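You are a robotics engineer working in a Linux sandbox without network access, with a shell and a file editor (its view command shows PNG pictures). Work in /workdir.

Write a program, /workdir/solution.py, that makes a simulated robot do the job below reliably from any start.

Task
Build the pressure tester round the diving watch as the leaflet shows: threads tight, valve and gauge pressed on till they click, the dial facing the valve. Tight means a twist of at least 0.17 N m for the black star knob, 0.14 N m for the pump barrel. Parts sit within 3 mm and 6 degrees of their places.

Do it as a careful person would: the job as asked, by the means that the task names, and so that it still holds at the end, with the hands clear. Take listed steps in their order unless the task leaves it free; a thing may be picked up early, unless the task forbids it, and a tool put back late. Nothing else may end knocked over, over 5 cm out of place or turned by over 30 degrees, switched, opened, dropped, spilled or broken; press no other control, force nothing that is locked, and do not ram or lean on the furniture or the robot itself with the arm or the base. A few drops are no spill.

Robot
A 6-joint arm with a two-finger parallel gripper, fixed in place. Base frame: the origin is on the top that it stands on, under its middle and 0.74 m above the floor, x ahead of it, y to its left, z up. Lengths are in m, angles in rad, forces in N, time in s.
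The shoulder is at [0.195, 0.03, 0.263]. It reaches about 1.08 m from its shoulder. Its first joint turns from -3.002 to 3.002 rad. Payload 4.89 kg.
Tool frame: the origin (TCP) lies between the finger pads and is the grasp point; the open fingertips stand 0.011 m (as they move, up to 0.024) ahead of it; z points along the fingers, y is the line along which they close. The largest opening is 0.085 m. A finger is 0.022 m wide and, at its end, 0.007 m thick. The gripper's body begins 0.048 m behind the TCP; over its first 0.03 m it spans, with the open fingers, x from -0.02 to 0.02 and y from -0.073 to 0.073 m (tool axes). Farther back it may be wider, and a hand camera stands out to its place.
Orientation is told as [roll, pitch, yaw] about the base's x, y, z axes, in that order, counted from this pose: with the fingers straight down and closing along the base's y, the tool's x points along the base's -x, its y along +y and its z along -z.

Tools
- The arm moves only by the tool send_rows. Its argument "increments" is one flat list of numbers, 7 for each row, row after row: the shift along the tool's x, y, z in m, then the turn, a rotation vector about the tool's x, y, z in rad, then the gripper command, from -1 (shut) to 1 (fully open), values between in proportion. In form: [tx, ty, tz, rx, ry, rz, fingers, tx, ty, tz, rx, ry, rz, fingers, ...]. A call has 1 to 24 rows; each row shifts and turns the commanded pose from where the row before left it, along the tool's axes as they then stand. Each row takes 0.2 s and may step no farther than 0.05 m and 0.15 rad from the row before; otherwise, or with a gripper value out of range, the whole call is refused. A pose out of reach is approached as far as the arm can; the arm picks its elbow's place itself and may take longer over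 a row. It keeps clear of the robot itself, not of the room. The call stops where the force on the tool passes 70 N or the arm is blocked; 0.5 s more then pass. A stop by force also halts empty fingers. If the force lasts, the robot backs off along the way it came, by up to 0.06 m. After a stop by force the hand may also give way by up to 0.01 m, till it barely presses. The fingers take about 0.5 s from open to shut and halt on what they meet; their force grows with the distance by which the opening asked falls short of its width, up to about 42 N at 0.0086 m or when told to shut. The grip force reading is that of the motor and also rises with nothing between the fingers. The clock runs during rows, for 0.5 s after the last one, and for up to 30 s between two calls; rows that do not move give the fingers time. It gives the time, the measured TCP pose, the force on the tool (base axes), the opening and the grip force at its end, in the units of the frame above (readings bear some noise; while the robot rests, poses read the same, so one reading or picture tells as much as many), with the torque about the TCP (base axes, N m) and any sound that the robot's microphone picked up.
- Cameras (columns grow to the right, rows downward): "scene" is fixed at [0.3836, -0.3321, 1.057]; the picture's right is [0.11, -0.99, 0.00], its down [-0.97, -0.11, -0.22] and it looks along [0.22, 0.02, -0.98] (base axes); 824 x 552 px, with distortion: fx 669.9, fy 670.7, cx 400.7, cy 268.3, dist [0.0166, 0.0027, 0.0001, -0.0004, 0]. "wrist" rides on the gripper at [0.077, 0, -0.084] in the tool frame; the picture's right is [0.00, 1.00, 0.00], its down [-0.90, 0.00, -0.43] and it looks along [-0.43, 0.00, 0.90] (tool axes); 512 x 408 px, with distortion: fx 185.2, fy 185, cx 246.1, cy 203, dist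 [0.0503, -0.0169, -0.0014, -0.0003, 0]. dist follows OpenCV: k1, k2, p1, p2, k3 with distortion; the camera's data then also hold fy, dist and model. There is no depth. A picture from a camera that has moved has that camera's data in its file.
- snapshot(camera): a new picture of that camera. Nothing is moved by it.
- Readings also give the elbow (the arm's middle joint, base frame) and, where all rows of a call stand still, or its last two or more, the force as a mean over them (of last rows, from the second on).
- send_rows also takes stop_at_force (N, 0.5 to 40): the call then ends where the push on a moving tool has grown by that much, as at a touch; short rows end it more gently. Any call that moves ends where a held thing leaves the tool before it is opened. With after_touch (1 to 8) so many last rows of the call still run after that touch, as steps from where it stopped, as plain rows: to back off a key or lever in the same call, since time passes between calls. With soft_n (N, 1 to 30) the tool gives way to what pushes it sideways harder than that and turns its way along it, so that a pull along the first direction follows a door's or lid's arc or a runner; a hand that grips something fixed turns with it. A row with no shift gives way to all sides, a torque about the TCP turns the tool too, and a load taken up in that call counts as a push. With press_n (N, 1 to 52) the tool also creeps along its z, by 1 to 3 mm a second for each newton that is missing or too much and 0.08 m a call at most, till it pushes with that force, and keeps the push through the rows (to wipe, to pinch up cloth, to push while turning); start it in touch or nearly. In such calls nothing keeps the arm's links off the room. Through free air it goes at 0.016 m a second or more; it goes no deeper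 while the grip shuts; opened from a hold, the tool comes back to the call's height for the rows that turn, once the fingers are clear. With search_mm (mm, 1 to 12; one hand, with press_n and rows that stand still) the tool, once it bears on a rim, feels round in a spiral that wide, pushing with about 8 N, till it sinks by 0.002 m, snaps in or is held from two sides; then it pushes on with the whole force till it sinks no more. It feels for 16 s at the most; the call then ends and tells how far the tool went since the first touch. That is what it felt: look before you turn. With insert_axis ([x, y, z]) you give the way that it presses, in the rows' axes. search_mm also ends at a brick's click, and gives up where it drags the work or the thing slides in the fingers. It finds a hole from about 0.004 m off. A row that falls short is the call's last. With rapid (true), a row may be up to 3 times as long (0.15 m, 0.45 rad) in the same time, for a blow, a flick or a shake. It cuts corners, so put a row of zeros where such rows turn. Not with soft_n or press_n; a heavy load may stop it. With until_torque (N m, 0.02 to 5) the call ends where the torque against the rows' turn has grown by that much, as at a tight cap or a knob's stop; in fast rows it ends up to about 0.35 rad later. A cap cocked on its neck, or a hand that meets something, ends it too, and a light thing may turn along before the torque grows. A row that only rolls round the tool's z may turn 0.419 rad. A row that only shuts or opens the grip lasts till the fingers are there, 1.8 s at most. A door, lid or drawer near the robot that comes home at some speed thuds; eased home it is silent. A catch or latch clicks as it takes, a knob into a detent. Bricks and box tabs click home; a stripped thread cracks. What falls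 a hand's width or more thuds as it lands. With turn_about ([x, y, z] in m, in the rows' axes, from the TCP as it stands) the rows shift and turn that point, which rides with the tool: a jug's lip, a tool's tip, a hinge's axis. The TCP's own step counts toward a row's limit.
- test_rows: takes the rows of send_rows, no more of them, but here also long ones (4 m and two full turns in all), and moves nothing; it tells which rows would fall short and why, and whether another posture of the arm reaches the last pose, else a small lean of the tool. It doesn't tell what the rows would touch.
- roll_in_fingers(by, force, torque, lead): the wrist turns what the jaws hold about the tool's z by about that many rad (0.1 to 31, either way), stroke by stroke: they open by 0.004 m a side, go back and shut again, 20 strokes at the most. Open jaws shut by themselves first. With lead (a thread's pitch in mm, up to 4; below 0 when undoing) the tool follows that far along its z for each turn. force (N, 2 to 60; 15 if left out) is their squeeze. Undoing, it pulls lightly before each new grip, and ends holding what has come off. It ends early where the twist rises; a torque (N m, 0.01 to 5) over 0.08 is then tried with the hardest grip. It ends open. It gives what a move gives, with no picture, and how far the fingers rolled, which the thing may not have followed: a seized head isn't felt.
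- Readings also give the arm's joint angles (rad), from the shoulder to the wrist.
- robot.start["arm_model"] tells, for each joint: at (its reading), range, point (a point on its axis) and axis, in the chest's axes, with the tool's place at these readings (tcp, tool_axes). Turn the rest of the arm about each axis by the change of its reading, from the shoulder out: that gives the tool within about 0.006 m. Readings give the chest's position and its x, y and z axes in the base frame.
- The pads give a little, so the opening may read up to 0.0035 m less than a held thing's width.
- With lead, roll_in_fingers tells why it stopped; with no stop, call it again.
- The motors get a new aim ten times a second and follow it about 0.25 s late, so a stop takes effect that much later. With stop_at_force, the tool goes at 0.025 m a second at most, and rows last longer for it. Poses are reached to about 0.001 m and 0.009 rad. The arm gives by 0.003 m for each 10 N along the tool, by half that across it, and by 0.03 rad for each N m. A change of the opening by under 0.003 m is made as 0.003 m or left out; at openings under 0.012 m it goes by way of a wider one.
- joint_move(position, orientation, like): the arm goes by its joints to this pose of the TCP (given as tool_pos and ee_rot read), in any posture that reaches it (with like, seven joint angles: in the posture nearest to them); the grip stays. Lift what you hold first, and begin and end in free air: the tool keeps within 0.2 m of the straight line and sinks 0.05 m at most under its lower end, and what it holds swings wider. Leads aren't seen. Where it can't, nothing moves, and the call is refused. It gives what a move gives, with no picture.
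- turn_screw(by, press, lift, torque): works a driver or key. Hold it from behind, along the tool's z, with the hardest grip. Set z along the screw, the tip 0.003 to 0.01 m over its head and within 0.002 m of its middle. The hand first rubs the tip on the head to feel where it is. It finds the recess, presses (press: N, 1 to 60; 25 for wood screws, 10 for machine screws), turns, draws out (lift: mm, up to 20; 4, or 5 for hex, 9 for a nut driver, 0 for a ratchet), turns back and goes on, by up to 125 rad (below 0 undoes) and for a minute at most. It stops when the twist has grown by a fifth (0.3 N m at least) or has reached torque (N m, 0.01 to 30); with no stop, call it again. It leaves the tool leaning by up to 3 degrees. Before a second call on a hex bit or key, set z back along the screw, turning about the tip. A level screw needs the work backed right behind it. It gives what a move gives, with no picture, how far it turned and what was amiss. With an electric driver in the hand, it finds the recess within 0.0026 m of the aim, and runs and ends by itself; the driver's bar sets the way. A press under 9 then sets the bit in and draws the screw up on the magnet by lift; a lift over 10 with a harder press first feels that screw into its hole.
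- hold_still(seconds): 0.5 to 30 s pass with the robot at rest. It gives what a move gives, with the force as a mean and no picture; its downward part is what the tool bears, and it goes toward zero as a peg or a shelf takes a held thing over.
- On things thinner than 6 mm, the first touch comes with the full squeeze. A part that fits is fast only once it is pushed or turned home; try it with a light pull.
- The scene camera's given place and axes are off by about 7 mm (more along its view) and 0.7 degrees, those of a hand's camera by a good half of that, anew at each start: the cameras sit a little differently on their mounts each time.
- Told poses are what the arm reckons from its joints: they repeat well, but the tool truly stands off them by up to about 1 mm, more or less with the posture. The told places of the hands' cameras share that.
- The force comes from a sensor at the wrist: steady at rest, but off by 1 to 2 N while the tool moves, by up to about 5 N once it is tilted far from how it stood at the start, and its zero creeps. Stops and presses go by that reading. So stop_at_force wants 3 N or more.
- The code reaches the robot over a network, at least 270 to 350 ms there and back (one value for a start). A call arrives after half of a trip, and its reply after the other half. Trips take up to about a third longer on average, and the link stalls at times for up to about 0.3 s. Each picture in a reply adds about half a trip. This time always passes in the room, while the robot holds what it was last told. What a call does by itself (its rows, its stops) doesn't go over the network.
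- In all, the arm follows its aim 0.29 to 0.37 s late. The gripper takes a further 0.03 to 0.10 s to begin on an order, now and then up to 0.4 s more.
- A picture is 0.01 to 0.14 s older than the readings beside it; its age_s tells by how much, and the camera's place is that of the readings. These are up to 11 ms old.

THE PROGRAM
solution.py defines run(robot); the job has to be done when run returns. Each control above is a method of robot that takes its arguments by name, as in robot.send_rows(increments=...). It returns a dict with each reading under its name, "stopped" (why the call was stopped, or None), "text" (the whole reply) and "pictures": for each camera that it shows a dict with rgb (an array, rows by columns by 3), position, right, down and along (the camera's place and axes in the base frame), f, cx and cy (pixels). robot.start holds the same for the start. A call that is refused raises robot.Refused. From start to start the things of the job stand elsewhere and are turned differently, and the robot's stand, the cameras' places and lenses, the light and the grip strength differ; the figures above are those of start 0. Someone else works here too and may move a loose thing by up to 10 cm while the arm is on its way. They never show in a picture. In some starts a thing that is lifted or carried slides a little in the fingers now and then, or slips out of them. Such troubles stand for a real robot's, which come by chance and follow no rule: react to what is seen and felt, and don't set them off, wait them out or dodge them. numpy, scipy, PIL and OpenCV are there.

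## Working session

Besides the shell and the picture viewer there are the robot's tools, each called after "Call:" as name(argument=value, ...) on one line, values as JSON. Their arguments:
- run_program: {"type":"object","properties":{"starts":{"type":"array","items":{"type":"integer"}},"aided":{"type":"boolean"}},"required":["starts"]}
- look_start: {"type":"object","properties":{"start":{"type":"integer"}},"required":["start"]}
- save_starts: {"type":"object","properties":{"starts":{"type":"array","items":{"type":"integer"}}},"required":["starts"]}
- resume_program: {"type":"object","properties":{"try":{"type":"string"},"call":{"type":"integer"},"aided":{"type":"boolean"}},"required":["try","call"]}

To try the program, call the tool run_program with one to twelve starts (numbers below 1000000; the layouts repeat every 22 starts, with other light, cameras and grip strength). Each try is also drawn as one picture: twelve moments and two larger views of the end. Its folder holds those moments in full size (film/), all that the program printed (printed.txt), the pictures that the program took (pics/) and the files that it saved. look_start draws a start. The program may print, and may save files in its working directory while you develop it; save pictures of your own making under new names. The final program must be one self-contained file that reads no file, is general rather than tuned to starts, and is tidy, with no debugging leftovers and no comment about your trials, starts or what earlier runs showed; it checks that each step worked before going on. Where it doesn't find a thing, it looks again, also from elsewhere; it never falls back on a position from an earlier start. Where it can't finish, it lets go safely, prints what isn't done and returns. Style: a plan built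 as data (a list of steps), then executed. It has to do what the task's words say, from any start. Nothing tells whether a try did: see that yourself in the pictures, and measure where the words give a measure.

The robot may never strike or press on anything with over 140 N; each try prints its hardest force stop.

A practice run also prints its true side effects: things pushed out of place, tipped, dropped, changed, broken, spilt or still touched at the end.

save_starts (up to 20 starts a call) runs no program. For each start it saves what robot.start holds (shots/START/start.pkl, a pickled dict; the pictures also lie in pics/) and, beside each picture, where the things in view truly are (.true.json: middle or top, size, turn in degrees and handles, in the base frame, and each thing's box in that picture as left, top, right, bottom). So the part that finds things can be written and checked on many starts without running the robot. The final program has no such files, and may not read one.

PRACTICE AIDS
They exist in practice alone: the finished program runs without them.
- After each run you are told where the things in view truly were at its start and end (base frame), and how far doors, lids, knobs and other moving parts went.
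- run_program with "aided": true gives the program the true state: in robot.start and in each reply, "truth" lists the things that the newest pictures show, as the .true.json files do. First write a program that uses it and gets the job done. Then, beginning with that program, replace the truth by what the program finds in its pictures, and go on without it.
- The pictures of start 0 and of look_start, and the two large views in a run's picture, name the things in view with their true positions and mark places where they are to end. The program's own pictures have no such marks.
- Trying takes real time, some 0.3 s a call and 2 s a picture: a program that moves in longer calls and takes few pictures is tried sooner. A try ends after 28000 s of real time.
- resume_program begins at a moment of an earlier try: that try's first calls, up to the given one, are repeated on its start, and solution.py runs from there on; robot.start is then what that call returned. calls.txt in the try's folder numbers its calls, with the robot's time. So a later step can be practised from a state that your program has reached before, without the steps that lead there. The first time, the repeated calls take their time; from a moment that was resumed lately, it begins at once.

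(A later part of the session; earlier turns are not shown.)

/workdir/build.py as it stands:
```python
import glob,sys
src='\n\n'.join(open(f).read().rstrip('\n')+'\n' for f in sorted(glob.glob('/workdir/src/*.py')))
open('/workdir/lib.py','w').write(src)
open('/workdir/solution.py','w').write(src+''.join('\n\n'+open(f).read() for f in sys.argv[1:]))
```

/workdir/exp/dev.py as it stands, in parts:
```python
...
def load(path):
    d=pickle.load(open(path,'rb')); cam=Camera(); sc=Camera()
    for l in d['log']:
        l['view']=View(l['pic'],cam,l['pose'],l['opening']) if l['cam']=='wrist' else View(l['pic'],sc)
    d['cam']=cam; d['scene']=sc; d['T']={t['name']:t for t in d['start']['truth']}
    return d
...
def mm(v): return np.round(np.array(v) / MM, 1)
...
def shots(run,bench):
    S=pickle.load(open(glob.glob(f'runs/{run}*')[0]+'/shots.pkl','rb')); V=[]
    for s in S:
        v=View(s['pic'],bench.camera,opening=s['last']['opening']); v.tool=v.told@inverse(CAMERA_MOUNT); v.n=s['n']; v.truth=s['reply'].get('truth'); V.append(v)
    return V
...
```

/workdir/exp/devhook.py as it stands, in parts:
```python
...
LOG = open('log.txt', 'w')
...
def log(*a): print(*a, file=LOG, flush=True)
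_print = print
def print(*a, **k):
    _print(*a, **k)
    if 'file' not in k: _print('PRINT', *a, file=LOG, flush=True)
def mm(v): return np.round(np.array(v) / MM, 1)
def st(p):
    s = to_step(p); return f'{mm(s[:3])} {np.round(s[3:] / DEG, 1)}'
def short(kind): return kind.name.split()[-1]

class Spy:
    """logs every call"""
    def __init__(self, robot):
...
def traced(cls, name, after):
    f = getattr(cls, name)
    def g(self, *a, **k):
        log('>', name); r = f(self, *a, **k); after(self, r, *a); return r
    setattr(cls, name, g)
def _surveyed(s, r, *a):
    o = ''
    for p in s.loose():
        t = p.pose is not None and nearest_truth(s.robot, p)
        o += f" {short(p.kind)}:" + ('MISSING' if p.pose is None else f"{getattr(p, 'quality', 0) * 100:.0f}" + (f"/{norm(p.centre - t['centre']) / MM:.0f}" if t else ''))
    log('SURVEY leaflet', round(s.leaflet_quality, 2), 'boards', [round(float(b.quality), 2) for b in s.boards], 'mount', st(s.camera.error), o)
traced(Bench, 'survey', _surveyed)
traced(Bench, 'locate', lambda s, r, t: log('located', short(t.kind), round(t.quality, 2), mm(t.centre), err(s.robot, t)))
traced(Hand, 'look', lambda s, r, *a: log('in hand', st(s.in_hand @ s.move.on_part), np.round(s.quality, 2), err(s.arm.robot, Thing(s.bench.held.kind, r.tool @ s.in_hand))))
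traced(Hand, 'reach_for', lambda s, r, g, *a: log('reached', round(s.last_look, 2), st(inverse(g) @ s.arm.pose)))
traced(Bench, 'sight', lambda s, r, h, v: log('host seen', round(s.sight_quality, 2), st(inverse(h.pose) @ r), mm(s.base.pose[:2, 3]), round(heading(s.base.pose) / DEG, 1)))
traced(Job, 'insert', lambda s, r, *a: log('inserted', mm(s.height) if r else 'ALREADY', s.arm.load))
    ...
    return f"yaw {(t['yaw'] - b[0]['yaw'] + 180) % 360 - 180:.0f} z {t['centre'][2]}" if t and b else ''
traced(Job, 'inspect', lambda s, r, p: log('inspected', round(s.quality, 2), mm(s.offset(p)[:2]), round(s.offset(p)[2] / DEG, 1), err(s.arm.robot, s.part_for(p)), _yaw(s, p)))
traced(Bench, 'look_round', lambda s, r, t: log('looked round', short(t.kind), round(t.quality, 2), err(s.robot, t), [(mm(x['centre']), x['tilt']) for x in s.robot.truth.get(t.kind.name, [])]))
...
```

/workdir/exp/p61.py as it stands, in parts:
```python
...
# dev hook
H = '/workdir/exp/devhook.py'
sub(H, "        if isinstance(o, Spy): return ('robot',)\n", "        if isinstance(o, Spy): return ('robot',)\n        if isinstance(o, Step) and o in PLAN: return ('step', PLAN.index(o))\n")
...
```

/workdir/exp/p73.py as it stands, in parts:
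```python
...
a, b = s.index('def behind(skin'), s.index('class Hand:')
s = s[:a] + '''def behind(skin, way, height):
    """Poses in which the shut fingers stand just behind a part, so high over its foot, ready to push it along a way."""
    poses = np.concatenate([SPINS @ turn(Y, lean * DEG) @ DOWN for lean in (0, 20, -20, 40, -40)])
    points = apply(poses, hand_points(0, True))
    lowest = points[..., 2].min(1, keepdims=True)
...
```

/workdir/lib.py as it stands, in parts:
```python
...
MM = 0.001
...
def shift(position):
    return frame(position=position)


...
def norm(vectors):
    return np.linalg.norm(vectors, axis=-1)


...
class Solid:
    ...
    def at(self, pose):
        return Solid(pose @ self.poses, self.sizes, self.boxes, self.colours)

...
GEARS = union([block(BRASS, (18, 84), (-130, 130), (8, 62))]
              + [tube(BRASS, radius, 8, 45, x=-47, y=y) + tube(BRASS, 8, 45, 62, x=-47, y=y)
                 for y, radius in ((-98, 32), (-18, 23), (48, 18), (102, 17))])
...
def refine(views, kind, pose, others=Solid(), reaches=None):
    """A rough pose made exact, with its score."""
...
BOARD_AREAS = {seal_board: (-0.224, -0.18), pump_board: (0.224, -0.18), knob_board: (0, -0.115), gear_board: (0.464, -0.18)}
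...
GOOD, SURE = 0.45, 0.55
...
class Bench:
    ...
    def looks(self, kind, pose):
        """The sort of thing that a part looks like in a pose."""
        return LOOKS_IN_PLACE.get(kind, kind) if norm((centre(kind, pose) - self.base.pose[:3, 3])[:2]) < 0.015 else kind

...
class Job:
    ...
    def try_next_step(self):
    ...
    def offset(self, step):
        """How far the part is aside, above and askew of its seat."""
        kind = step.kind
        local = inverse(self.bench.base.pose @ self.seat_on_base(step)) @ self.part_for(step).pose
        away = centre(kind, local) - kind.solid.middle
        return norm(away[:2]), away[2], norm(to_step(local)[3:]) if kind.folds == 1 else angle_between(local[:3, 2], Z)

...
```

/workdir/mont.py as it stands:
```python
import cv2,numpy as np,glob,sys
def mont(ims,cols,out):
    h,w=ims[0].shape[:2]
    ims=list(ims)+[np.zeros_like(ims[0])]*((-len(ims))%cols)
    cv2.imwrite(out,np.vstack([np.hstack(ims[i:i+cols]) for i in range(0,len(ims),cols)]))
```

Call:
run_program(starts=[132,137,136,133], aided=true)

```text
start 132: the program ran to its end; ended at 437 s after 198 calls; force stops 0; side effects: none; picture: runs/032_start132/film.png
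truly, at the start (base frame, m): tester base middle [0.546, -0.339, 0.067], turned 45.0 degrees; black seal ring middle [0.303, -0.106, 0.019], turned -40.0 degrees; watch stand middle [0.613, 0.009, 0.02], turned 136.0 degrees; diving watch middle [0.48, 0.058, 0.013], turned 119.0 degrees; clear cylinder middle [0.314, -0.003, 0.045], turned -163.0 degrees; orange lip seal middle [0.427, -0.162, 0.014], turned 136.0 degrees; chamber lid middle [0.702, -0.534, 0.021], turned 82.0 degrees; pump plunger middle [0.757, -0.131, 0.045], turned -133.0 degrees; black star knob middle [0.728, -0.092, 0.008], turned 130.0 degrees; black star knob middle [0.63, -0.222, 0.008], turned -35.0 degrees; black star knob middle [0.494, -0.247, 0.008], turned -135.0 degrees; pressure gauge middle [0.761, -0.296, 0.018], turned -129.0 degrees; red bleed valve middle [0.833, -0.298, 0.015], turned 51.0 degrees; pump barrel middle [0.795, -0.487, 0.021], turned -31.0 degrees; seal board middle [0.405, -0.068, 0.01], turned -40.0 degrees
truly, at the end (base frame, m): tester base middle [0.546, -0.339, 0.067], turned 45.0 degrees; black seal ring middle [0.303, -0.106, 0.019], turned -40.0 degrees; watch stand middle [0.613, 0.009, 0.02], turned 136.0 degrees; diving watch middle [0.48, 0.059, 0.013], turned 119.0 degrees; clear cylinder middle [0.314, -0.003, 0.045], turned -163.0 degrees; orange lip seal middle [0.451, -0.002, 0.014], turned 34.0 degrees; chamber lid middle [0.702, -0.534, 0.021], turned 82.0 degrees; pump plunger middle [0.757, -0.131, 0.045], turned -133.0 degrees; black star knob middle [0.728, -0.092, 0.008], turned 130.0 degrees; black star knob middle [0.63, -0.222, 0.008], turned -35.0 degrees; black star knob middle [0.494, -0.247, 0.008], turned -135.0 degrees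; pressure gauge middle [0.761, -0.296, 0.018], turned -129.0 degrees; red bleed valve middle [0.833, -0.298, 0.015], turned 51.0 degrees; pump barrel middle [0.795, -0.487, 0.021], turned -31.0 degrees; seal board middle [0.405, -0.068, 0.01], turned -40.0 degrees; knob board middle [0.672, -0.148, 0.004], turned -45.0 degrees

start 137: the program ran to its end; ended at 430 s after 201 calls; force stops 0; side effects: none; picture: runs/032_start137/film.png
truly, at the start (base frame, m): tester base middle [0.237, -0.48, 0.067], turned -90.0 degrees; black seal ring middle [0.226, -0.152, 0.019], turned -92.0 degrees; watch stand middle [0.437, -0.285, 0.028], turned -14.0 degrees; diving watch middle [0.354, -0.32, 0.011], turned 24.0 degrees; clear cylinder middle [0.438, -0.167, 0.048], turned 46.0 degrees; orange lip seal middle [0.086, -0.314, 0.006], turned 38.0 degrees; chamber lid middle [0.316, -0.743, 0.029], turned -5.0 degrees; pump plunger middle [0.406, -0.676, 0.053], turned -11.0 degrees; black star knob middle [0.045, -0.538, 0.008], turned 83.0 degrees; black star knob middle [0.132, -0.577, 0.008], turned 57.0 degrees; black star knob middle [0.438, -0.586, 0.008], turned 71.0 degrees; pressure gauge middle [0.103, -0.473, 0.01], turned 105.0 degrees; red bleed valve middle [0.331, -0.819, 0.013], turned -53.0 degrees; pump barrel middle [0.343, -0.633, 0.019], turned 36.0 degrees; knob board middle [0.37, -0.48, 0.004], turned -90.0 degrees; seal board middle [0.319, -0.21, 0.01], turned -92.0 degrees
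truly, at the end (base frame, m): tester base middle [0.237, -0.48, 0.067], turned -90.0 degrees; black seal ring middle [0.226, -0.152, 0.019], turned -92.0 degrees; watch stand middle [0.437, -0.285, 0.028], turned -14.0 degrees; diving watch middle [0.354, -0.32, 0.011], turned 24.0 degrees; clear cylinder middle [0.438, -0.167, 0.048], turned 46.0 degrees; orange lip seal middle [0.111, -0.7, 0.006], turned -70.0 degrees; chamber lid middle [0.316, -0.743, 0.029], turned -5.0 degrees; pump plunger middle [0.406, -0.676, 0.053], turned -11.0 degrees; black star knob middle [0.045, -0.538, 0.008], turned 83.0 degrees; black star knob middle [0.132, -0.577, 0.008], turned 57.0 degrees; black star knob middle [0.438, -0.586, 0.008], turned 71.0 degrees; pressure gauge middle [0.103, -0.473, 0.01], turned 105.0 degrees; red bleed valve middle [0.331, -0.819, 0.013], turned -54.0 degrees; pump barrel middle [0.343, -0.633, 0.019], turned 36.0 degrees; pump board middle [0.31, -0.719, 0.022], turned -89.0 degrees; mainspring barrel middle [0.208, -0.898, 0.029], turned -90.0 degrees

start 136: the program ran to its end; ended at 444 s after 207 calls; force stops 0; side effects: none; picture: runs/032_start136/film.png
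truly, at the start (base frame, m): tester base middle [0.243, 0.578, 0.067], turned 45.0 degrees; black seal ring middle [0.095, 0.315, 0.019], turned 58.0 degrees; watch stand middle [-0.065, 0.346, 0.012], turned -25.0 degrees; diving watch middle [0.108, 0.6, 0.015], turned -91.0 degrees; clear cylinder middle [0.039, 0.506, 0.048], turned -89.0 degrees; orange lip seal middle [0.37, 0.515, 0.006], turned -130.0 degrees; chamber lid middle [0.311, 0.831, 0.025], turned -65.0 degrees; pump plunger middle [0.324, 0.973, 0.045], turned -154.0 degrees; black star knob middle [0.323, 0.417, 0.008], turned -44.0 degrees; black star knob middle [0.155, 0.672, 0.016], turned 130.0 degrees; black star knob middle [0.061, 0.693, 0.008], turned -39.0 degrees; pressure gauge middle [0.419, 0.614, 0.01], turned -164.0 degrees; red bleed valve middle [0.153, 0.778, 0.007], turned -69.0 degrees; pump barrel middle [0.546, 0.6, 0.013], turned -74.0 degrees; seal board middle [0.045, 0.412, 0.01], turned 58.0 degrees; wiring chart middle [-0.455, 0.179, 0.133], turned 45.0 degrees
truly, at the end (base frame, m): tester base middle [0.243, 0.578, 0.067], turned 45.0 degrees; black seal ring middle [0.096, 0.314, 0.019], turned 58.0 degrees; watch stand middle [-0.065, 0.345, 0.012], turned -24.0 degrees; diving watch middle [0.108, 0.6, 0.015], turned -91.0 degrees; clear cylinder middle [0.039, 0.505, 0.048], turned -89.0 degrees; orange lip seal middle [-0.06, 0.462, 0.014], turned 113.0 degrees; chamber lid middle [0.311, 0.831, 0.025], turned -65.0 degrees; pump plunger middle [0.324, 0.973, 0.045], turned -154.0 degrees; black star knob middle [0.323, 0.417, 0.008], turned -44.0 degrees; black star knob middle [0.155, 0.672, 0.016], turned 130.0 degrees; black star knob middle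 [0.061, 0.693, 0.008], turned -39.0 degrees; pressure gauge middle [0.419, 0.614, 0.01], turned -164.0 degrees; red bleed valve middle [0.153, 0.778, 0.007], turned -69.0 degrees; pump barrel middle [0.546, 0.6, 0.013], turned -74.0 degrees; seal board middle [0.045, 0.411, 0.01], turned 58.0 degrees; knob board middle [0.128, 0.658, 0.004], turned 46.0 degrees

start 133: the program ran to its end; ended at 417 s after 193 calls; force stops 0; side effects: none; picture: runs/032_start133/film.png
truly, at the start (base frame, m): tester base middle [0.237, -0.58, 0.067], turned -90.0 degrees; black seal ring middle [0.21, -0.301, 0.019], turned -90.0 degrees; watch stand middle [0.325, -0.383, 0.028], turned 115.0 degrees; diving watch middle [0.301, -0.215, 0.007], turned -76.0 degrees; clear cylinder middle [0.456, -0.315, 0.046], turned 140.0 degrees; orange lip seal middle [0.356, -0.573, 0.014], turned 26.0 degrees; chamber lid middle [0.225, -0.862, 0.025], turned 72.0 degrees; pump plunger middle [0.476, -0.914, 0.045], turned 141.0 degrees; black star knob middle [0.45, -0.535, 0.008], turned 27.0 degrees; black star knob middle [0.453, -0.622, 0.008], turned 60.0 degrees; black star knob middle [0.111, -0.606, 0.008], turned -80.0 degrees; pressure gauge middle [0.155, -0.757, 0.016], turned 170.0 degrees; red bleed valve middle [0.477, -0.846, 0.007], turned 160.0 degrees; pump barrel middle [0.263, -0.76, 0.021], turned 59.0 degrees
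truly, at the end (base frame, m): tester base middle [0.237, -0.58, 0.067], turned -90.0 degrees; black seal ring middle [0.21, -0.301, 0.019], turned -90.0 degrees; watch stand middle [0.325, -0.383, 0.028], turned 115.0 degrees; diving watch middle [0.301, -0.215, 0.007], turned -76.0 degrees; clear cylinder middle [0.456, -0.315, 0.046], turned 140.0 degrees; orange lip seal middle [0.38, -0.214, 0.006], turned -15.0 degrees; chamber lid middle [0.225, -0.862, 0.025], turned 72.0 degrees; pump plunger middle [0.476, -0.914, 0.045], turned 141.0 degrees; black star knob middle [0.45, -0.535, 0.008], turned 27.0 degrees; black star knob middle [0.453, -0.622, 0.008], turned 60.0 degrees; black star knob middle [0.111, -0.606, 0.008], turned -80.0 degrees; pressure gauge middle [0.155, -0.757, 0.016], turned 170.0 degrees; red bleed valve middle [0.477, -0.846, 0.007], turned 160.0 degrees; pump barrel middle [0.263, -0.76, 0.021], turned 59.0 degrees; seal board middle [0.305, -0.356, 0.01], turned -90.0 degrees; wiring chart middle [0.449, 0.195, 0.133], turned -90.0 degrees
```

```bash
cd /workdir && for s in 132 137 136 133; do echo "## $s"; ./lq 032_start$s 140 | awk '/===== 1 /{f=1} f' | grep -v -E "^reached|^cpu"; done; grep -h -A1 "^reached" runs/032_*/log.txt | grep -o -E " o [0-9.]+ [0-9.]+" | tr '\n' ';'
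```

```text
## 132
===== 1 _fliporange lip seal call 42 t 74.8
located seal 0.79 [ 428.1 -162.2   14.6] err [ 1.1 -0.2  0.6] tilt 0.2 true 0
TAKE lean -52 hold 1 at [-8.2  0.  22.2] cost 2.86 open 75.8 75.8 tilts [52, 59] to [ 537.7 -141.5   32.2] tilt 112
in hand [-0.1  0.  -0. ] [ 0.  -0.3 -0. ] [0.46 0.58] err [1.8 0.3 1.5] tilt 0.5 true 0
in hand [-0.1  0.  -0. ] [ 0.  -0.3 -0. ] [0.48 0.48] err [ 1.  -0.6  0.8] tilt 111.8 true 112
  SHIFTED orange lip seal 37 tilt 113 -> 180 z 0.006
located seal 0.76 [ 564.1 -163.3    6.5] err [ 1.1 -0.3  0.5] tilt 179.2 true 180
FLIPPED
===== 2 _rightorange lip seal call 80 t 182.2
located seal 0.74 [ 563.9 -162.9    6.3] err [0.9 0.1 0.3] tilt 179.7 true 180
TAKE lean -120 hold 1 at [-11.3   0.   -8. ] cost 5.20 open 66.8 75.8 tilts [60, 60] to [493. -33.  31.] tilt 60
in hand [0. 0. 0.] [ 0. -0.  0.] [0.2  0.28] err [1.8 0.4 3.6] tilt 179.4 true 180
in hand [ 0. -0.  0.] [-0.  0. -0.] [0.09 0.18] err [ 1.   4.3 -0.9] tilt 60.0 true 60
  SHIFTED orange lip seal 27 tilt 60 -> 0 z 0.014
located seal 0.84 [493.  -24.1  14.6] err [ 1.  -0.1  0.6] tilt 0.6 true 0
UPRIGHT
===== 3 _fliporange lip seal call 119 t 267.2
located seal 0.82 [493.  -23.9  14.6] err [1.  0.1 0.6] tilt 0.3 true 0
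TAKE lean -52 hold 1 at [-8.2  0.  22.2] cost 2.91 open 75.8 75.8 tilts [52, 59] to [ 537.7 -141.5   32.2] tilt 112
in hand [ 0. -0.  0.] [-0. -0.  0.] [0.4  0.37] err [ 0.6 -0.9  1.2] tilt 0.7 true 0
in hand [0.1 0.  0. ] [ 0.  -0.1 -0. ] [0.43 0.38] err [ 2.2 -0.3  1.1] tilt 111.8 true 112
  SHIFTED orange lip seal 34 tilt 113 -> 180 z 0.006
located seal 0.76 [ 565.  -152.7    6.5] err [1.  0.3 0.5] tilt 179.2 true 180
FLIPPED
===== 4 _rightorange lip seal call 157 t 344.7
located seal 0.75 [ 564.7 -152.4    6.4] err [0.7 0.6 0.4] tilt 179.6 true 180
TAKE lean -120 hold 1 at [-11.3   0.   -8. ] cost 4.15 open 66.8 75.8 tilts [60, 60] to [446.1 -12.5  31. ] tilt 60
in hand [ 0. -0.  0.] [-0. -0. -0.] [0.21 0.26] err [ 2.  -0.2  1.1] tilt 179.6 true 180
in hand [ 0. -0.  0.] [-0. -0. -0.] [0.12 0.17] err [1.7 1.  1.1] tilt 60.1 true 60
  SHIFTED orange lip seal 27 tilt 59 -> 0 z 0.014
located seal 0.84 [452.2  -2.2  14.4] err [ 1.2 -0.2  0.4] tilt 0.3 true 0
UPRIGHT
===== END 431.9
## 137
===== 1 _fliporange lip seal call 44 t 75.5
located seal 0.72 [  85.2 -314.     6.3] err [-0.8 -0.   0.3] tilt 1.1 true 0
TAKE lean 60 hold 1 at [ 9.9  0.  21. ] cost 2.93 open 75.8 75.8 tilts [59, 52] to [ 100.8 -677.4   32.2] tilt 112
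in hand [0. 0. 0.] [-0.  0. -0.] [0.16 0.29] err [-0.5 -1.6  0.3] tilt 1.1 true 0
in hand [ 0. -0.  0.] [-0.  0. -0.] [0.14 0.23] err [ 0.6 -0.4  1.8] tilt 111.9 true 111
  SHIFTED orange lip seal 35 tilt 115 -> 180 z 0.006
located seal 0.74 [ 126.9 -691.9    6.3] err [-1.1  0.1  0.3] tilt 179.0 true 180
FLIPPED
===== 2 _rightorange lip seal call 85 t 187.6
located seal 0.71 [ 127.  -691.9    6.2] err [-1.   0.1  0.2] tilt 179.3 true 180
TAKE lean -120 hold 1 at [-11.3   0.   -8. ] cost 4.27 open 75.8 75.8 tilts [61, 60] to [ 270.  -657.1   31. ] tilt 60
in hand [0. 0. 0.] [0. 0. 0.] [0.12 0.26] err [-2.2 -0.2  0.5] tilt 179.6 true 180
in hand [ 0. -0.  0.] [-0.  0. -0.] [0.08 0.18] err [-2.   0.9  1.2] tilt 60.2 true 60
  SHIFTED orange lip seal 27 tilt 58 -> 0 z 0.014
located seal 0.83 [ 259.8 -658.4   14.1] err [-0.2  0.6  0.1] tilt 0.4 true 0
UPRIGHT
===== 3 _fliporange lip seal call 123 t 266.5
located seal 0.78 [ 259.5 -658.4   14.1] err [-0.5  0.6  0.1] tilt 0.7 true 0
TAKE lean -52 hold 1 at [-8.2  0.  22.2] cost 2.93 open 75.8 75.8 tilts [52, 60] to [ 110.4 -677.4   32.2] tilt 112
in hand [0.7 0.1 0.7] [ 0.3  0.8 -0.3] [0.29 0.4 ] err [-2.2  0.6 -0.3] tilt 1.3 true 0
in hand [0.7 0.1 0.7] [ 0.3  0.7 -0.3] [0.44 0.44] err [-0.8  0.4  1.1] tilt 111.9 true 111
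  SHIFTED orange lip seal 38 tilt 112 -> 180 z 0.006
located seal 0.74 [  83.7 -699.5    6.4] err [-0.3  0.5  0.4] tilt 178.8 true 180
FLIPPED
===== 4 _rightorange lip seal call 160 t 341.1
located seal 0.74 [  84.  -699.5    6.3] err [0.  0.5 0.3] tilt 179.1 true 180
TAKE lean -120 hold 1 at [-11.3   0.   -8. ] cost 3.58 open 75.8 75.8 tilts [59, 52] to [ 100.6 -693.2   25.6] tilt 68
in hand [ 0.  -0.   0.2] [0. 0. 0.] [0.1  0.22] err [-2.8  0.7  1.2] tilt 178.9 true 180
in hand [ 0.  -0.   0.2] [-0.  0. -0.] [0.05 0.12] err [ 1.3 -0.8  1.4] tilt 68.1 true 69
  SHIFTED orange lip seal 30 tilt 68 -> 0 z 0.006
located seal 0.75 [ 110.3 -700.2    6.1] err [-0.7 -0.2  0.1] tilt 0.6 true 0
UPRIGHT
===== END 425.0
## 136
===== 1 _fliporange lip seal call 52 t 96.8
located seal 0.77 [369.  515.    6.3] err [-1.   0.   0.3] tilt 0.8 true 0
TAKE lean 60 hold 1 at [ 9.9  0.  21. ] cost 2.88 open 75.8 75.8 tilts [59, 52] to [367.8 510.5  32.2] tilt 112
in hand [0. 0. 0.] [0. 0. 0.] [0.2  0.29] err [1.5 1.9 0.4] tilt 0.9 true 0
in hand [-0.  0.  0.] [-0. -0. -0.] [0.16 0.23] err [-0.9 -0.6  2. ] tilt 112.0 true 111
  SHIFTED orange lip seal 37 tilt 112 -> 180 z 0.006
located seal 0.76 [372.2 478.6   6.4] err [-0.8  0.6  0.4] tilt 179.2 true 180
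FLIPPED
===== 2 _rightorange lip seal call 90 t 207.9
located seal 0.76 [372.  478.4   6.3] err [-1.   0.4  0.3] tilt 179.5 true 180
TAKE lean -120 hold 1 at [-11.3   0.   -8. ] cost 4.30 open 75.8 75.8 tilts [59, 60] to [-46.6 449.3  31. ] tilt 60
in hand [ 0. -0.  0.] [-0. -0. -0.] [0.19 0.28] err [0.5 1.4 0.4] tilt 179.2 true 180
in hand [ 0. -0.  0.] [-0.  0. -0.] [0.1  0.15] err [-1.8  1.8  1.8] tilt 60.2 true 61
  SHIFTED orange lip seal 27 tilt 60 -> 0 z 0.014
located seal 0.84 [-56.4 455.4  14.7] err [-0.4  0.4  0.7] tilt 0.4 true 0
UPRIGHT
===== 3 _fliporange lip seal call 129 t 289.8
located seal 0.83 [-56.3 455.3  14.7] err [-0.3  0.3  0.7] tilt 0.4 true 0
TAKE lean 60 hold 1 at [ 9.9  0.  21. ] cost 4.03 open 75.8 75.8 tilts [60, 60] to [-37.6 444.1  39.9] tilt 120
in hand [0. 0. 0.] [ 0. -0.  0.] [0.27 0.31] err [-2.2  1.   0.8] tilt 0.4 true 0
in hand [0. 0. 0.] [-0. -0. -0.] [0.2  0.25] err [-1.6  1.3  0.8] tilt 120.1 true 120
  SHIFTED orange lip seal 31 tilt 121 -> 180 z 0.014
located seal 0.82 [-59.5 456.2  14.5] err [-0.5  0.2  0.5] tilt 179.8 true 180
FLIPPED
===== 4 _rightorange lip seal call 166 t 362.6
located seal 0.81 [-59.4 456.4  14.6] err [-0.4  0.4  0.6] tilt 179.8 true 180
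TAKE lean 135 hold 1 at [  6.7   0.  -10.3] cost 4.03 open 75.8 75.8 tilts [45, 60] to [-47.1 449.6  35.4] tilt 75
in hand [0.1 0.  0.1] [-0.  0.  0.] [0.4  0.44] err [-1.3  0.7  1.9] tilt 179.8 true 180
in hand [ 0.1 -0.   0.1] [ 0.   0.1 -0. ] [0.42 0.47] err [-2.2  1.5  0.9] tilt 74.8 true 75
  SHIFTED orange lip seal 34 tilt 74 -> 0 z 0.014
located seal 0.84 [-61.2 462.5  14.5] err [-1.2  0.5  0.5] tilt 0.2 true 0
UPRIGHT
===== END 439.6
## 133
===== 1 _fliporange lip seal call 42 t 72.5
located seal 0.79 [ 356.9 -572.5   14. ] err [ 0.9  0.5 -0. ] tilt 0.4 true 0
TAKE lean 60 hold 1 at [ 9.9  0.  21. ] cost 3.82 open 75.8 75.8 tilts [60, 52] to [ 405.8 -407.5   40.2] tilt 112
in hand [1.8 0.1 1.9] [ 0.4 -4.3  0.6] [0.24 0.36] err [ 0.9 -0.3  0.8] tilt 4.1 true 0
in hand [1.8 0.1 1.9] [ 0.4 -4.3  0.6] [0.25 0.26] err [-1.2  0.7  0.9] tilt 112.2 true 108
  SHIFTED orange lip seal 37 tilt 110 -> 180 z 0.014
located seal 0.81 [ 374.6 -407.    14.5] err [0.6 0.  0.5] tilt 179.1 true 180
FLIPPED
===== 2 _rightorange lip seal call 80 t 177.3
located seal 0.77 [ 374.6 -406.9   14.3] err [0.6 0.1 0.3] tilt 179.7 true 180
TAKE lean -120 hold 1 at [-11.3   0.   -8. ] cost 4.29 open 75.8 75.8 tilts [60, 52] to [ 394.7 -407.5   33.6] tilt 68
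in hand [1.7 0.  1.4] [ 0.2 -4.6  0.2] [0.28 0.36] err [ 1.2 -0.3  0.3] tilt 175.2 true 180
in hand [1.7 0.  1.4] [ 0.1 -4.6  0.2] [0.24 0.26] err [-0.4 -0.2  0.9] tilt 68.0 true 72
  SHIFTED orange lip seal 33 tilt 71 -> 0 z 0.014
located seal 0.79 [ 378.2 -410.5   14.2] err [1.2 0.5 0.2] tilt 0.2 true 0
UPRIGHT
===== 3 _fliporange lip seal call 119 t 259.9
located seal 0.78 [ 378.  -410.8   14.2] err [1.  0.2 0.2] tilt 0.1 true 0
TAKE lean 60 hold 1 at [ 9.9  0.  21. ] cost 3.62 open 75.8 75.8 tilts [60, 52] to [ 404.7 -194.8   32.2] tilt 112
in hand [1.5 0.  1.6] [ 0.1 -3.7  0.1] [0.26 0.35] err [1.1 0.  0.9] tilt 3.7 true 0
in hand [1.5 0.  1.6] [ 0.1 -3.7  0.1] [0.28 0.31] err [-0.5  0.2  1.1] tilt 112.0 true 108
  SHIFTED orange lip seal 37 tilt 109 -> 180 z 0.006
located seal 0.75 [ 376.8 -212.2    6.5] err [ 0.8 -0.2  0.5] tilt 178.8 true 180
FLIPPED
===== 4 _rightorange lip seal call 150 t 327.6
located seal 0.74 [ 377.  -212.1    6.3] err [ 1.  -0.1  0.3] tilt 179.4 true 180
TAKE lean -120 hold 1 at [-11.3   0.   -8. ] cost 5.15 open 66.8 75.8 tilts [60, 52] to [ 395.  -200.3   25.6] tilt 68
in hand [ 1.1 -0.   0.3] [ 0.  -4.7  0. ] [0.27 0.34] err [ 1.1  0.9 -0.3] tilt 175.2 true 180
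in hand [ 1.1 -0.   0.3] [ 0.  -4.7  0. ] [0.28 0.29] err [ 1.1  0.6 -0.4] tilt 68.1 true 73
  SHIFTED orange lip seal 34 tilt 73 -> 0 z 0.006
located seal 0.77 [ 380.6 -213.9    6.1] err [0.6 0.1 0.1] tilt 0.4 true 0
UPRIGHT
===== END 410.5
 o 44.3 4.2; o 44.3 3.8; o 44.3 4.7; o 41.6 6.0; o 44.5 4.7; o 44.5 4.5; o 44.5 4.3; o 44.9 4.2; o 42.0 4.0; o 42.4 3.6; o 41.6 4.2; o 42.0 4.2; o 41.5 4.7; o 42.8 5.4; o 42.8 4.9; o 42.8 5.7;
```

```bash
cd /workdir && cat > exp/t87.py <<'E'
from dev import *
run=sys.argv[1]; name=sys.argv[2]
S=pickle.load(open(f'runs/{run}/shots.pkl','rb'))
seen=[]
for i,s in enumerate(S):
    for t in s['truth'] or []:
        if name in t['name']:
            k=np.array(t['centre'])
            if all(norm(k-o)>0.004 for o in seen): seen.append(k); print('new',i,s['n'],k,t['tilt'])
last={}
for i,s in enumerate(S):
    for t in s['truth'] or []:
        if name in t['name']:
            last[min(range(len(seen)),key=lambda j:norm(seen[j]-t['centre']))]=(i,s['n'])
print({tuple(mm(seen[j])):v for j,v in last.items()})
E
python3 exp/t87.py 030_start151 knob | head -30 | cut -c1-600; ./lq 030_start151 150 | grep -E "=====|PRINT|INJECT|SHIFT|SURVEY" | head -60
```

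```text
new 0 1 [ 0.629 -0.001  0.008] 0
new 0 1 [ 0.69  -0.065  0.008] 0
new 0 1 [ 0.472 -0.372  0.008] 0
new 1 3 [ 0.675 -0.151  0.004] 0
new 111 392 [ 0.24  -0.012 -0.732] 180
{(np.float64(629.0), np.float64(-1.0), np.float64(8.0)): (793, 1934), (np.float64(690.0), np.float64(-65.0), np.float64(8.0)): (793, 1934), (np.float64(472.0), np.float64(-372.0), np.float64(8.0)): (110, 385), (np.float64(675.0), np.float64(-151.0), np.float64(4.0)): (783, 1910), (np.float64(240.0), np.float64(-12.0), np.float64(-732.0)): (793, 1934)}
===== 0 find the tester and its parts call 0 t 0.0
SURVEY leaflet 0.64 boards [0.77, 0.76, 0.72, 0.71] mount [ 0.7  0.  -0.7] [ 0.4 -0.1 -0. ]  ring:81/2 stand:81/1 watch:74/2 cylinder:73/2 seal:82/1 l
===== 1 lay the black ring round the boss call 42 t 70.2
  SHIFTED black seal ring 8 tilt 0 -> 4 z 0.02
PRINT lay the black ring round the boss: the black seal ring does not sit right
SURVEY leaflet 0.61 boards [0.79, 0.74, 0.74, 0.68] mount [ 1.2 -1.5 -0.1] [ 0.2 -0.1 -0. ]  ring:52/1 stand:80/1 watch:67/2 cylinder:71/1 seal:75/1 l
===== 2 set the stand into the boss call 237 t 505.4
INJECTED DROP stand 0.66 0
PRINT set the stand into the boss: dropped for practice
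===== 3 lay the watch on the stand call 321 t 690.7
===== 4 set the cylinder on the black ring call 365 t 774.3
INJECTED DROP cylinder 0.52 -19
  SHIFTED red bleed valve 87 tilt 87 -> 87 z 0.007
PRINT set the cylinder on the black ring: dropped for practice
  SHIFTED clear cylinder 44 tilt 90 -> 90 z 0.03
===== 5 check that the watch still lies on the stand call 460 t 990.3
===== 6 set the lip seal into the cylinder call 467 t 1005.5
===== 7 lower the lid over the rods call 506 t 1084.0
  SHIFTED chamber lid 77 tilt 0 -> 0 z 0.025
===== 8 run knob 1 down its rod call 559 t 1218.3
SURVEY leaflet 0.58 boards [0.79, 0.81, 0.74, 0.74] mount [ 1.9 -1.4  0.1] [ 0.1 -0.3 -0.1]  knob:79/3 knob:74/2 knob:MISSING valve:74/2 gauge:79/3 ba
SURVEY leaflet 0.62 boards [0.8, 0.77, 0.71, 0.74] mount [ 0.2  0.2 -1. ] [ 0.3 -0.   0. ]  knob:78/2 knob:78/2 knob:MISSING valve:73/2 gauge:81/2 bar
SURVEY leaflet 0.6 boards [0.81, 0.76, 0.69, 0.69] mount [ 0.4 -1.1 -0. ] [0.1 0.  0.1]  knob:77/2 knob:74/2 knob:MISSING valve:75/1 gauge:78/2 barrel
PRINT run knob 1 down its rod: the black star knob was not found
SURVEY leaflet 0.65 boards [0.85, 0.84, 0.66, 0.76] mount [ 0.6 -0.1 -0.2] [0.3 0.  0. ]  knob:80/2 knob:79/2 knob:MISSING valve:74/1 gauge:79/2 barre
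SURVEY leaflet 0.35 boards [0.83, 0.8, 0.68, 0.78] mount [ 1.   0.2 -0.3] [ 0.5 -0.1 -0. ]  knob:78/2 knob:77/2 knob:MISSING valve:71/1 gauge:82/2 bar
SURVEY leaflet 0.59 boards [0.83, 0.8, 0.73, 0.71] mount [ 1.6 -0.5 -0.5] [ 0.3 -0.2  0. ]  knob:79/2 knob:78/2 knob:MISSING valve:72/1 gauge:80/2 bar
SURVEY leaflet 0.59 boards [0.8, 0.81, 0.64, 0.75] mount [-0.4 -0.3 -0.5] [0.3 0.  0. ]  knob:75/2 knob:71/2 knob:24/128 valve:75/2 gauge:78/2 barrel:
PRINT run knob 1 down its rod: the black star knob was not found
SURVEY leaflet 0.62 boards [0.82, 0.78, 0.65, 0.71] mount [ 2.  -1.4 -0.4] [ 0.1 -0.4 -0.1]  knob:78/2 knob:73/2 knob:MISSING valve:76/1 gauge:75/2 ba
SURVEY leaflet 0.57 boards [0.81, 0.81, 0.68, 0.69] mount [ 1.4 -0.9 -0.5] [ 0.1 -0.2  0. ]  knob:81/2 knob:78/2 knob:MISSING valve:71/2 gauge:80/2 ba
SURVEY leaflet 0.6 boards [0.8, 0.82, 0.65, 0.76] mount [ 0.6 -0.8 -0.1] [ 0.2 -0.   0. ]  knob:80/2 knob:77/2 knob:MISSING valve:76/1 gauge:80/2 barr
SURVEY leaflet 0.63 boards [0.77, 0.79, 0.7, 0.77] mount [ 0.2 -1.   0. ] [0.1 0.1 0. ]  knob:80/2 knob:77/2 knob:MISSING valve:76/1 gauge:81/2 barrel
PRINT run knob 1 down its rod: the black star knob was not found
SURVEY leaflet 0.57 boards [0.85, 0.79, 0.68, 0.74] mount [ 1.1 -0.7 -0.4] [ 0.2 -0.2  0.1]  knob:79/2 knob:75/2 knob:MISSING valve:72/1 gauge:77/2 ba
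SURVEY leaflet 0.57 boards [0.82, 0.8, 0.77, 0.72] mount [ 0.8 -0.1 -0. ] [ 0.3 -0.2 -0. ]  knob:77/2 knob:73/2 knob:MISSING valve:77/1 gauge:75/2 bar
SURVEY leaflet 0.63 boards [0.77, 0.79, 0.7, 0.77] mount [ 0.1 -1.2 -0. ] [0.1 0.1 0. ]  knob:77/2 knob:76/2 knob:MISSING valve:77/1 gauge:79/2 barrel
SURVEY leaflet 0.58 boards [0.84, 0.8, 0.69, 0.72] mount [ 1.5 -0.5 -0.2] [ 0.2 -0.2  0. ]  knob:75/2 knob:74/2 knob:MISSING valve:75/2 gauge:74/2 bar
PRINT run knob 1 down its rod: the black star knob was not found
SURVEY leaflet 0.6 boards [0.78, 0.84, 0.74, 0.67] mount [ 2.  -0.7 -0.1] [ 0.1 -0.3 -0. ]  knob:79/2 knob:78/2 knob:MISSING valve:73/2 gauge:75/2 bar
PRINT run knob 1 down its rod: a pose was out of reach
SURVEY leaflet 0.61 boards [0.84, 0.78, 0.73, 0.72] mount [ 1.4 -0.8 -0.2] [ 0.2 -0.2  0. ]  knob:76/2 knob:72/2 knob:MISSING valve:75/1 gauge:76/2 ba
SURVEY leaflet 0.58 boards [0.79, 0.82, 0.75, 0.73] mount [ 1.6 -0.1  0. ] [ 0.2 -0.3  0. ]  knob:78/2 knob:78/2 knob:MISSING valve:75/1 gauge:77/2 ba
SURVEY leaflet 0.61 boards [0.75, 0.79, 0.69, 0.77] mount [-0.3 -1.   0.4] [0.1 0.2 0.1]  knob:78/2 knob:75/2 knob:MISSING valve:77/1 gauge:80/2 barre
SURVEY leaflet 0.58 boards [0.79, 0.79, 0.73, 0.66] mount [ 2.9 -0.1 -0. ] [ 0.2 -0.4  0. ]  knob:79/3 knob:77/3 knob:MISSING valve:74/2 gauge:76/3 ba
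PRINT run knob 1 down its rod: the black star knob was not found
SURVEY leaflet 0.59 boards [0.8, 0.82, 0.77, 0.75] mount [ 1.3 -0.  -0.5] [ 0.3 -0.2  0. ]  knob:79/2 knob:79/2 knob:MISSING valve:75/1 gauge:80/2 bar
SURVEY leaflet 0.59 boards [0.79, 0.82, 0.74, 0.76] mount [ 1.6 -1.2  0.1] [ 0.1 -0.3 -0.1]  knob:79/3 knob:74/2 knob:MISSING valve:74/2 gauge:80/3 ba
SURVEY leaflet 0.62 boards [0.8, 0.78, 0.71, 0.74] mount [ 0.3  0.3 -0.9] [ 0.3 -0.1  0. ]  knob:79/2 knob:78/2 knob:32/115 valve:76/2 gauge:80/2 barr
PRINT run knob 1 down its rod: no grip on the black star knob was found
SURVEY leaflet 0.58 boards [0.8, 0.81, 0.76, 0.74] mount [ 1.2 -0.2 -0.5] [ 0.3 -0.2 -0. ]  knob:79/2 knob:79/2 knob:MISSING valve:73/1 gauge:80/2 bar
SURVEY leaflet 0.65 boards [0.84, 0.82, 0.68, 0.73] mount [ 0.3 -0.1 -0.3] [0.3 0.  0.1]  knob:79/2 knob:79/2 knob:MISSING valve:74/1 gauge:77/2 barre
SURVEY leaflet 0.36 boards [0.83, 0.81, 0.67, 0.73] mount [ 0.7  0.  -0.2] [0.3 0.1 0. ]  knob:78/1 knob:77/1 knob:MISSING valve:73/1 gauge:80/2 barre
SURVEY leaflet 0.6 boards [0.81, 0.76, 0.68, 0.7] mount [ 0.7 -1.2 -0.5] [ 0.1 -0.   0.1]  knob:74/2 knob:72/2 knob:MISSING valve:75/1 gauge:80/2 barr
PRINT run knob 1 down its rod: the black star knob was not found
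===== GAVE UP 4229.2
```

```bash
cd /workdir && ./lq 030_start151 170 | awk '/===== 1 /{f=1} /===== 2 /{f=0} f' | head -50; for r in runs/02[39]_*/ runs/030_*/; do echo -n "$(basename $r): "; awk '/===== 1 /{f=1} /===== 2 /{f=0} f' $r/log.txt | grep -E "^(inserted|inspected|pressed|PRINT|INJ)" | sed -E 's/ err.*true/ t/; s/ yaw -?[0-9]+//; s/inspected/I/; s/inserted ([-0-9.]+).*/in \1/; s/pressed.*/P/; s/PRINT.*boss://' | tr '\n' '|' | cut -c1-230; echo; done
```

```text
===== 1 lay the black ring round the boss call 42 t 70.2
located ring 0.73 [336.1 -22.7  19.1] err [ 0.1 -1.7  0.1] tilt 0.5 true 0
TAKE lean 15 hold 0 at [ 6.  26.3 24.9] cost 1.47 open 23.4 23.4 tilts [15, 15] to [ 571.8 -229.3   36. ] tilt 0
reached 0.69 [-0.2  0.5 -0.7] [-0.  -0.3 -0.1]
  SHIFTED black seal ring 8 tilt 0 -> 4 z 0.02
in hand [-6.2  0.3 -1.9] [ 3.  -0.9  0.1] [-0.1   0.71] err [ 0.2 -0.6  3. ] tilt 3.2 true 4
in hand [-6.2  0.3 -1.9] [ 3.  -0.9  0.1] [0.69 0.7 ] err [-0.1 -0.5  2.4] tilt 0.4 true 2
in hand [-6.2  0.4 -1.8] [ 2.9 -0.9  0.1] [0.69 0.7 ] err [-0.3 -1.3  3. ] tilt 0.2 true 1
inserted 13.6 [-0.4 -0.6  0.4]
inspected 0.37 [0.3 5.4] 6.9 err [-0.2 -0.9 -0.1] tilt 6.9 true 9 yaw 91 z 0.03
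pushed 14 [ 571.2 -228.5   53.6] [-2.3  0.2  2.6] 0
pushed 14 [ 571.3 -228.5   53.1] [-2.8  2.1  9.9] 0
pushed 14 [ 570.8 -228.7   52.5] [-1.9  2.8 12.8] 0
pressed 14 0
inspected 0.42 [0.1 4.2] 6.2 err [ 0.8 -1.2 -0.3] tilt 6.2 true 7 yaw 91 z 0.029
pushed 14 [ 571.6 -229.9   53.1] [-1.7 -0.9  6.9] 0
pushed 14 [ 571.5 -230.1   52.7] [-2.8  0.4 11. ] 0
pushed 14 [ 571.7 -229.5   52.8] [-2.5 -0.7 13.3] 0
pressed 14 0
inspected 0.45 [0.2 3.9] 6.3 err [ 0.5 -1.2 -0.6] tilt 6.3 true 8 yaw 92 z 0.029
pushed 14 [ 572.8 -229.8   54.6] [ 1.4 -0.3  7.7] 0
pushed 14 [ 572.5 -229.6   52.6] [0.8 1.3 6.8] 0
pushed 14 [ 573.  -230.    52.2] [-1.9 -0.4 10.9] 0
pushed 14 [ 573.3 -230.1   51. ] [ 1.3 -1.8  8.8] 0
pushed 14 [ 573.7 -229.9   50.1] [-0.3  0.9 11.9] 0
pushed 14 [ 573.6 -229.9   50.1] [-0.1  0.9 12.3] 0
pressed 14 0
inspected 0.45 [0.1 3.9] 7.7 err [ 0.4 -0.7  0.4] tilt 7.7 true 6 yaw 92 z 0.028
PRINT lay the black ring round the boss: the black seal ring does not sit right
looked round ring 0.52  [(array([ 571., -228.,   28.]), 6)]
SURVEY leaflet 0.61 boards [0.79, 0.74, 0.74, 0.68] mount [ 1.2 -1.5 -0.1] [ 0.2 -0.1 -0. ]  ring:52/1 stand:80/1 watch:67/2 cylinder:71/1 seal:75/1 lid:73/2 knob:78/2 kn
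located ring 0.47 [ 571.8 -228.4   27.9] err [ 0.8 -0.4 -0.1] tilt 5.2 true 6
inserted ALREADY [0. 0. 0.]
inspected 0.44 [0.4 4.3] 6.6 err [-0.1 -1.   0.8] tilt 6.6 true 6 yaw 92 z 0.028
pushed 14 [ 571.4 -229.9   49.4] [-2.8  0.7  8.8] 0
pushed 14 [ 571.3 -230.1   49.3] [-1.7  0.2 10.6] 0
pushed 14 [ 571.3 -230.2   49.3] [-1.3 -1.2 13. ] 0
pressed 14 0
inspected 0.61 [0.6 0.1] 1.3 err [ 0.2 -1.5 -0.4] tilt 1.3 true 0 yaw 92 z 0.025
023_start44: in 12.4|I 0.55 [0.9 0.2] 5.4 t 0 z 0.025|P|I 0.55 [ 0.9 -0. ] 5.6 t 0 z 0.025|P|I 0.46 [0.8 1.5] 4.0 t 0 z 0.025|P|I 0.48 [0.7 0.5] 4.5 t 0 z 0.025|

023_start45: in 12.2|I 0.49 [0.4 4.6] 9.0 t 10 z 0.03|P|I 0.62 [0.2 0.5] 3.0 t 0 z 0.025|

023_start48: in 11.6|I 0.54 [ 0.2 -0.6] 1.7 t 0 z 0.025|

023_start49:  the part slipped out of the fingers|in 12.2|I 0.43 [0.2 4.2] 7.3 t 6 z 0.029|P|I 0.52 [0.2 0.4] 2.9 t 0 z 0.025|

023_start50: in 12.6|I 0.43 [0.5 2.8] 4.3 t 5 z 0.028|P|I 0.46 [0.6 0.1] 3.7 t 0 z 0.025|

023_start51: in 12.3|I 0.38 [0.5 5.7] 8.4 t 10 z 0.03|P|I 0.58 [0.1 0.8] 3.0 t 0 z 0.025|

023_start52: in 11.8|I 0.61 [ 0.2 -0.3] 0.7 t 0 z 0.025|

023_start53: in 14.9|I 0.55 [0.3 1.5] 3.7 t 0 z 0.025|

023_start55: in 12.5|I 0.42 [0.1 5.1] 5.9 t 9 z 0.03|P|I 0.38 [0.1 4.8] 4.0 t 7 z 0.029|P|I 0.46 [0.4 4.7] 6.2 t 7 z 0.029|P|I 0.66 [ 0.4 -0.1] 0.4 t 0 z 0.025|

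023_start57: in 11.8|I 0.45 [ 0.6 -0.2] 2.5 t 0 z 0.025|

029_start134: in 12.1|I 0.45 [0.3 3.9] 7.3 t 8 z 0.029|P|I 0.43 [0.3 4.7] 6.5 t 7 z 0.029|P|I 0.64 [0.3 0.9] 6.1 t 0 z 0.025|P|I 0.63 [0.3 0.6] 5.1 t 0 z 0.025|

029_start135: in 12.7|I 0.41 [0.5 4.1] 7.9 t 10 z 0.03|P|I 0.54 [ 0.2 -0.5] 2.2 t 0 z 0.025|

029_start139: in 13.4|I 0.63 [0.7 1.3] 1.8 t 0 z 0.025|

029_start142: in 18.2|I 0.31 [0.7 4. ] 6.0 t 10 z 0.03|P|I 0.4 [ 0.7 -1.1] 2.3 t 0 z 0.025|

029_start144: in 13.8|I 0.68 [0.6 0.1] 3.7 t 0 z 0.025|

029_start146: in 12.3|I 0.48 [0.4 3.6] 7.4 t 6 z 0.029|P|I 0.6 [ 0.6 -1.5] 3.4 t 0 z 0.025|

029_start147: in 15.0|I 0.36 [0.5 4.8] 8.5 t 10 z 0.03|P|I 0.52 [ 0.2 -1. ] 1.0 t 0 z 0.025|

029_start148: in 11.6|I 0.44 [0.3 5.4] 8.0 t 9 z 0.03|P|I 0.47 [0.1 5. ] 7.3 t 7 z 0.029|P|I 0.42 [0.3 5.1] 5.8 t 8 z 0.029|P|I 0.65 [ 0.3 -0.3] 2.7 t 0 z 0.025|

029_start149: in 11.3|I 0.57 [0.6 0.4] 3.7 t 0 z 0.025|

029_start150: in 13.6|I 0.77 [ 0.2 -0.6] 1.3 t 0 z 0.025|

030_start132: INJECTED DROP ring 0.21 0| dropped for practice| the black seal ring is stuck| the fingers did not shut on the black seal ring as they should|in 13.1|I 0.39 [0.3 4.2] 4.9 t 8 z 0.029|P|I 0.5 [0.2 0.9] 4.1 t 0 z 0.025|

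030_start133: in 11.8|I 0.45 [0.1 3.6] 6.2 t 7 z 0.029|P|I 0.37 [0.4 4.4] 6.7 t 8 z 0.029|P|I 0.62 [ 0.7 -0.7] 2.0 t 0 z 0.025|

030_start136: in 12.1|I 0.63 [0.5 0.6] 2.7 t 0 z 0.025|

030_start137: INJECTED DROP ring 0.84 -17| dropped for practice|in 12.7|I 0.42 [0.5 4.4] 9.2 t 9 z 0.029|P|I 0.43 [0.5 3.3] 6.3 t 6 z 0.028|P|I 0.57 [ 0.5 -1.2] 2.4 t 0 z 0.025|

030_start138: in 12.8|I 0.55 [0.2 4.5] 8.0 t 7 z 0.029|P|I 0.67 [ 0.4 -0.1] 2.8 t 0 z 0.025|

030_start140: INJECTED DROP ring 0.39 -3| dropped for practice|in 13.0|I 0.36 [0.3 4.2] 8.6 t 9 z 0.029|P|I 0.56 [0.6 0.3] 1.6 t 0 z 0.025|

030_start141:  the fingers did not shut on the black seal ring as they should|INJECTED DROP ring 0.56 0| dropped for practice| the black seal ring has been moved|in 11.6|I 0.54 [ 0.5 -0.1] 2.8 t 0 z 0.025|

030_start151: in 13.6|I 0.37 [0.3 5.4] 6.9 t 9 z 0.03|P|I 0.42 [0.1 4.2] 6.2 t 7 z 0.029|P|I 0.45 [0.2 3.9] 6.3 t 8 z 0.029|P|I 0.45 [0.1 3.9] 7.7 t 6 z 0.028| the black seal ring does not sit right|inserted ALREADY [0. 0. 0.]|I 0.44 [0.4 4.3] 

030_start152: in 11.5|I 0.47 [0.3 3.9] 9.0 t 10 z 0.03|P|I 0.58 [ 0.3 -1.1] 1.0 t 0 z 0.025|

030_start153: INJECTED DROP ring 0.8 -24| dropped for practice|in 12.3|I 0.57 [0.3 1.9] 3.2 t 0 z 0.025|P|I 0.59 [0.6 0. ] 0.5 t 0 z 0.025|
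```

```bash
cd /workdir && cp -r src src_v7 && cat > exp/p80.py <<'E'
from exp.sub import sub
sub('70', '''        for _ in range(3):
            _, above, askew = self.offset(step)
''', '''        for force in (14, 14, 18, 18, 18):
            _, above, askew = self.offset(step)
''')
sub('70', "slopes.max()], 0.053, 14)", "slopes.max()], 0.053, force)")
sub('70', '''            self.quality = quality
''', '')
sub('70', "above = self.on_nipple = (", "above = (")
sub('70', '''        except Trouble as trouble:
            print(f"{self.left[0].text}: {trouble}")''', '''        except (Trouble, ValueError, IndexError) as trouble:
            print(f"{self.left[0].text}: {trouble}")''')
sub('70', '''    def try_next_step(self):
''', '''    def try_next_step(self):
        """A step fails by trouble, or where its sums find nothing to work on. Its next attempt begins with a recovery."""
''')
sub('60', '''        self.last_look = score([view], looks.solid, thing.pose, others) + looks.faintness
        if self.last_look < 0.6 * GOOD:
''', '''        if score([view], looks.solid, thing.pose, others) + looks.faintness < 0.6 * GOOD:
''')
sub('60', "self.quality = scores = [", "scores = [")
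sub('55', '''        self.leaflet_quality = quality
''', '')
sub('55', '''        self.sight_quality = quality
''', '')
sub('55', "thing.pose, thing.quality = pose, quality", "thing.pose = pose")
sub('55', '''True)
        thing.quality = quality
''', '''True)
''')
sub('55', '''                thing.quality = quality
''', '')
sub('55', '''            quality, pose = best_of(refine(views, board.kind, pose, reaches=(8, 5, 3, 2)) for pose in poses)
            board.pose, board.quality = pose, quality
            if board.kind is gear_board:
                self.gears = GEARS.at(self.frame @ shift(BOARD_AREAS[gear_board] + (0,)) if pose is None else pose)
''', '''            board.pose = best_of(refine(views, board.kind, pose, reaches=(8, 5, 3, 2)) for pose in poses)[1]
            if board.kind is gear_board and board.pose is not None:
                self.gears = GEARS.at(board.pose)
''')
sub('40', '''    """What is learnt about a camera: how far its told place lies ahead of its mount, how it truly sits, and how it shows the mat."""
''', '''    """What is learnt about a camera: how far its told place is ahead of its mount, how it sits, and the mat's colour in it."""
''')
E
python3 -m exp.p80 && python3 - <<'E'
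import re
p='/workdir/exp/devhook.py'; s=open(p).read()
s=s.replace("""    if 'file' not in k: _print('PRINT', *a, file=LOG, flush=True)
""","""    if 'file' not in k: _print('PRINT', *a, file=LOG, flush=True)
    if sys.exc_info()[1] and not isinstance(sys.exc_info()[1], Trouble): log('BUG', __import__('traceback').format_exc()[-1500:])
BEST, SCORES, _best_of, _score = [0], [0, 0], best_of, score
def best_of(results):
    r = _best_of(results); BEST[:] = BEST[-5:] + [round(float(r[0]), 2)]; return r
def score(*a):
    r = _score(*a); SCORES[:] = SCORES[-1:] + [round(float(r), 2)]; return r
""")
s=s.replace("""f"{getattr(p, 'quality', 0) * 100:.0f}" + (f"/{norm(p.centre - t['centre']) / MM:.0f}" if t else ''))""","""(f"{norm(p.centre - t['centre']) / MM:.0f}" if t else 'ok'))""")
s=s.replace("log('SURVEY leaflet', round(s.leaflet_quality, 2), 'boards', [round(float(b.quality), 2) for b in s.boards], 'mount'","log('SURVEY mount'")
s=s.replace("traced(Bench, 'survey', _surveyed)","traced(Bench, 'survey', _surveyed)\ntraced(Bench, 'find_boards', lambda s, r, *a: log('leaflet+boards', BEST[-5:]))")
s=s.replace("round(t.quality, 2)","BEST[-1]").replace("np.round(s.quality, 2)","SCORES").replace("round(s.last_look, 2), ","").replace("round(s.sight_quality, 2)","BEST[-1]").replace("round(s.quality, 2)","BEST[-1]")
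s=re.sub(r"traced\(Hand, 'let_go'.*\n","traced(Job, 'feel_for_seat', lambda s, r, *a: log('FELT', mm((s.arm.pose - s.tool_at_seat)[:3, 3])))\n",s)
open(p,'w').write(s)
E
grep -n "quality" exp/devhook.py; grep -n "\.quality\|_quality\|last_look\|on_nipple" src/*.py; awk 'length>130{print FILENAME": "FNR": "length}' src/*.py; python3 build.py exp/devhook.py; python3 -m pyflakes lib.py 2>&1 | head
```

```text
src/25_arm.py: 139: 137
src/40_view.py: 6: 134
src/40_view.py: 16: 138
src/45_search.py: 28: 142
src/50_grips.py: 78: 140
src/50_grips.py: 79: 138
src/55_bench.py: 244: 131
src/70_job.py: 91: 133
src/70_job.py: 316: 131
python3.13: No module named pyflakes
```

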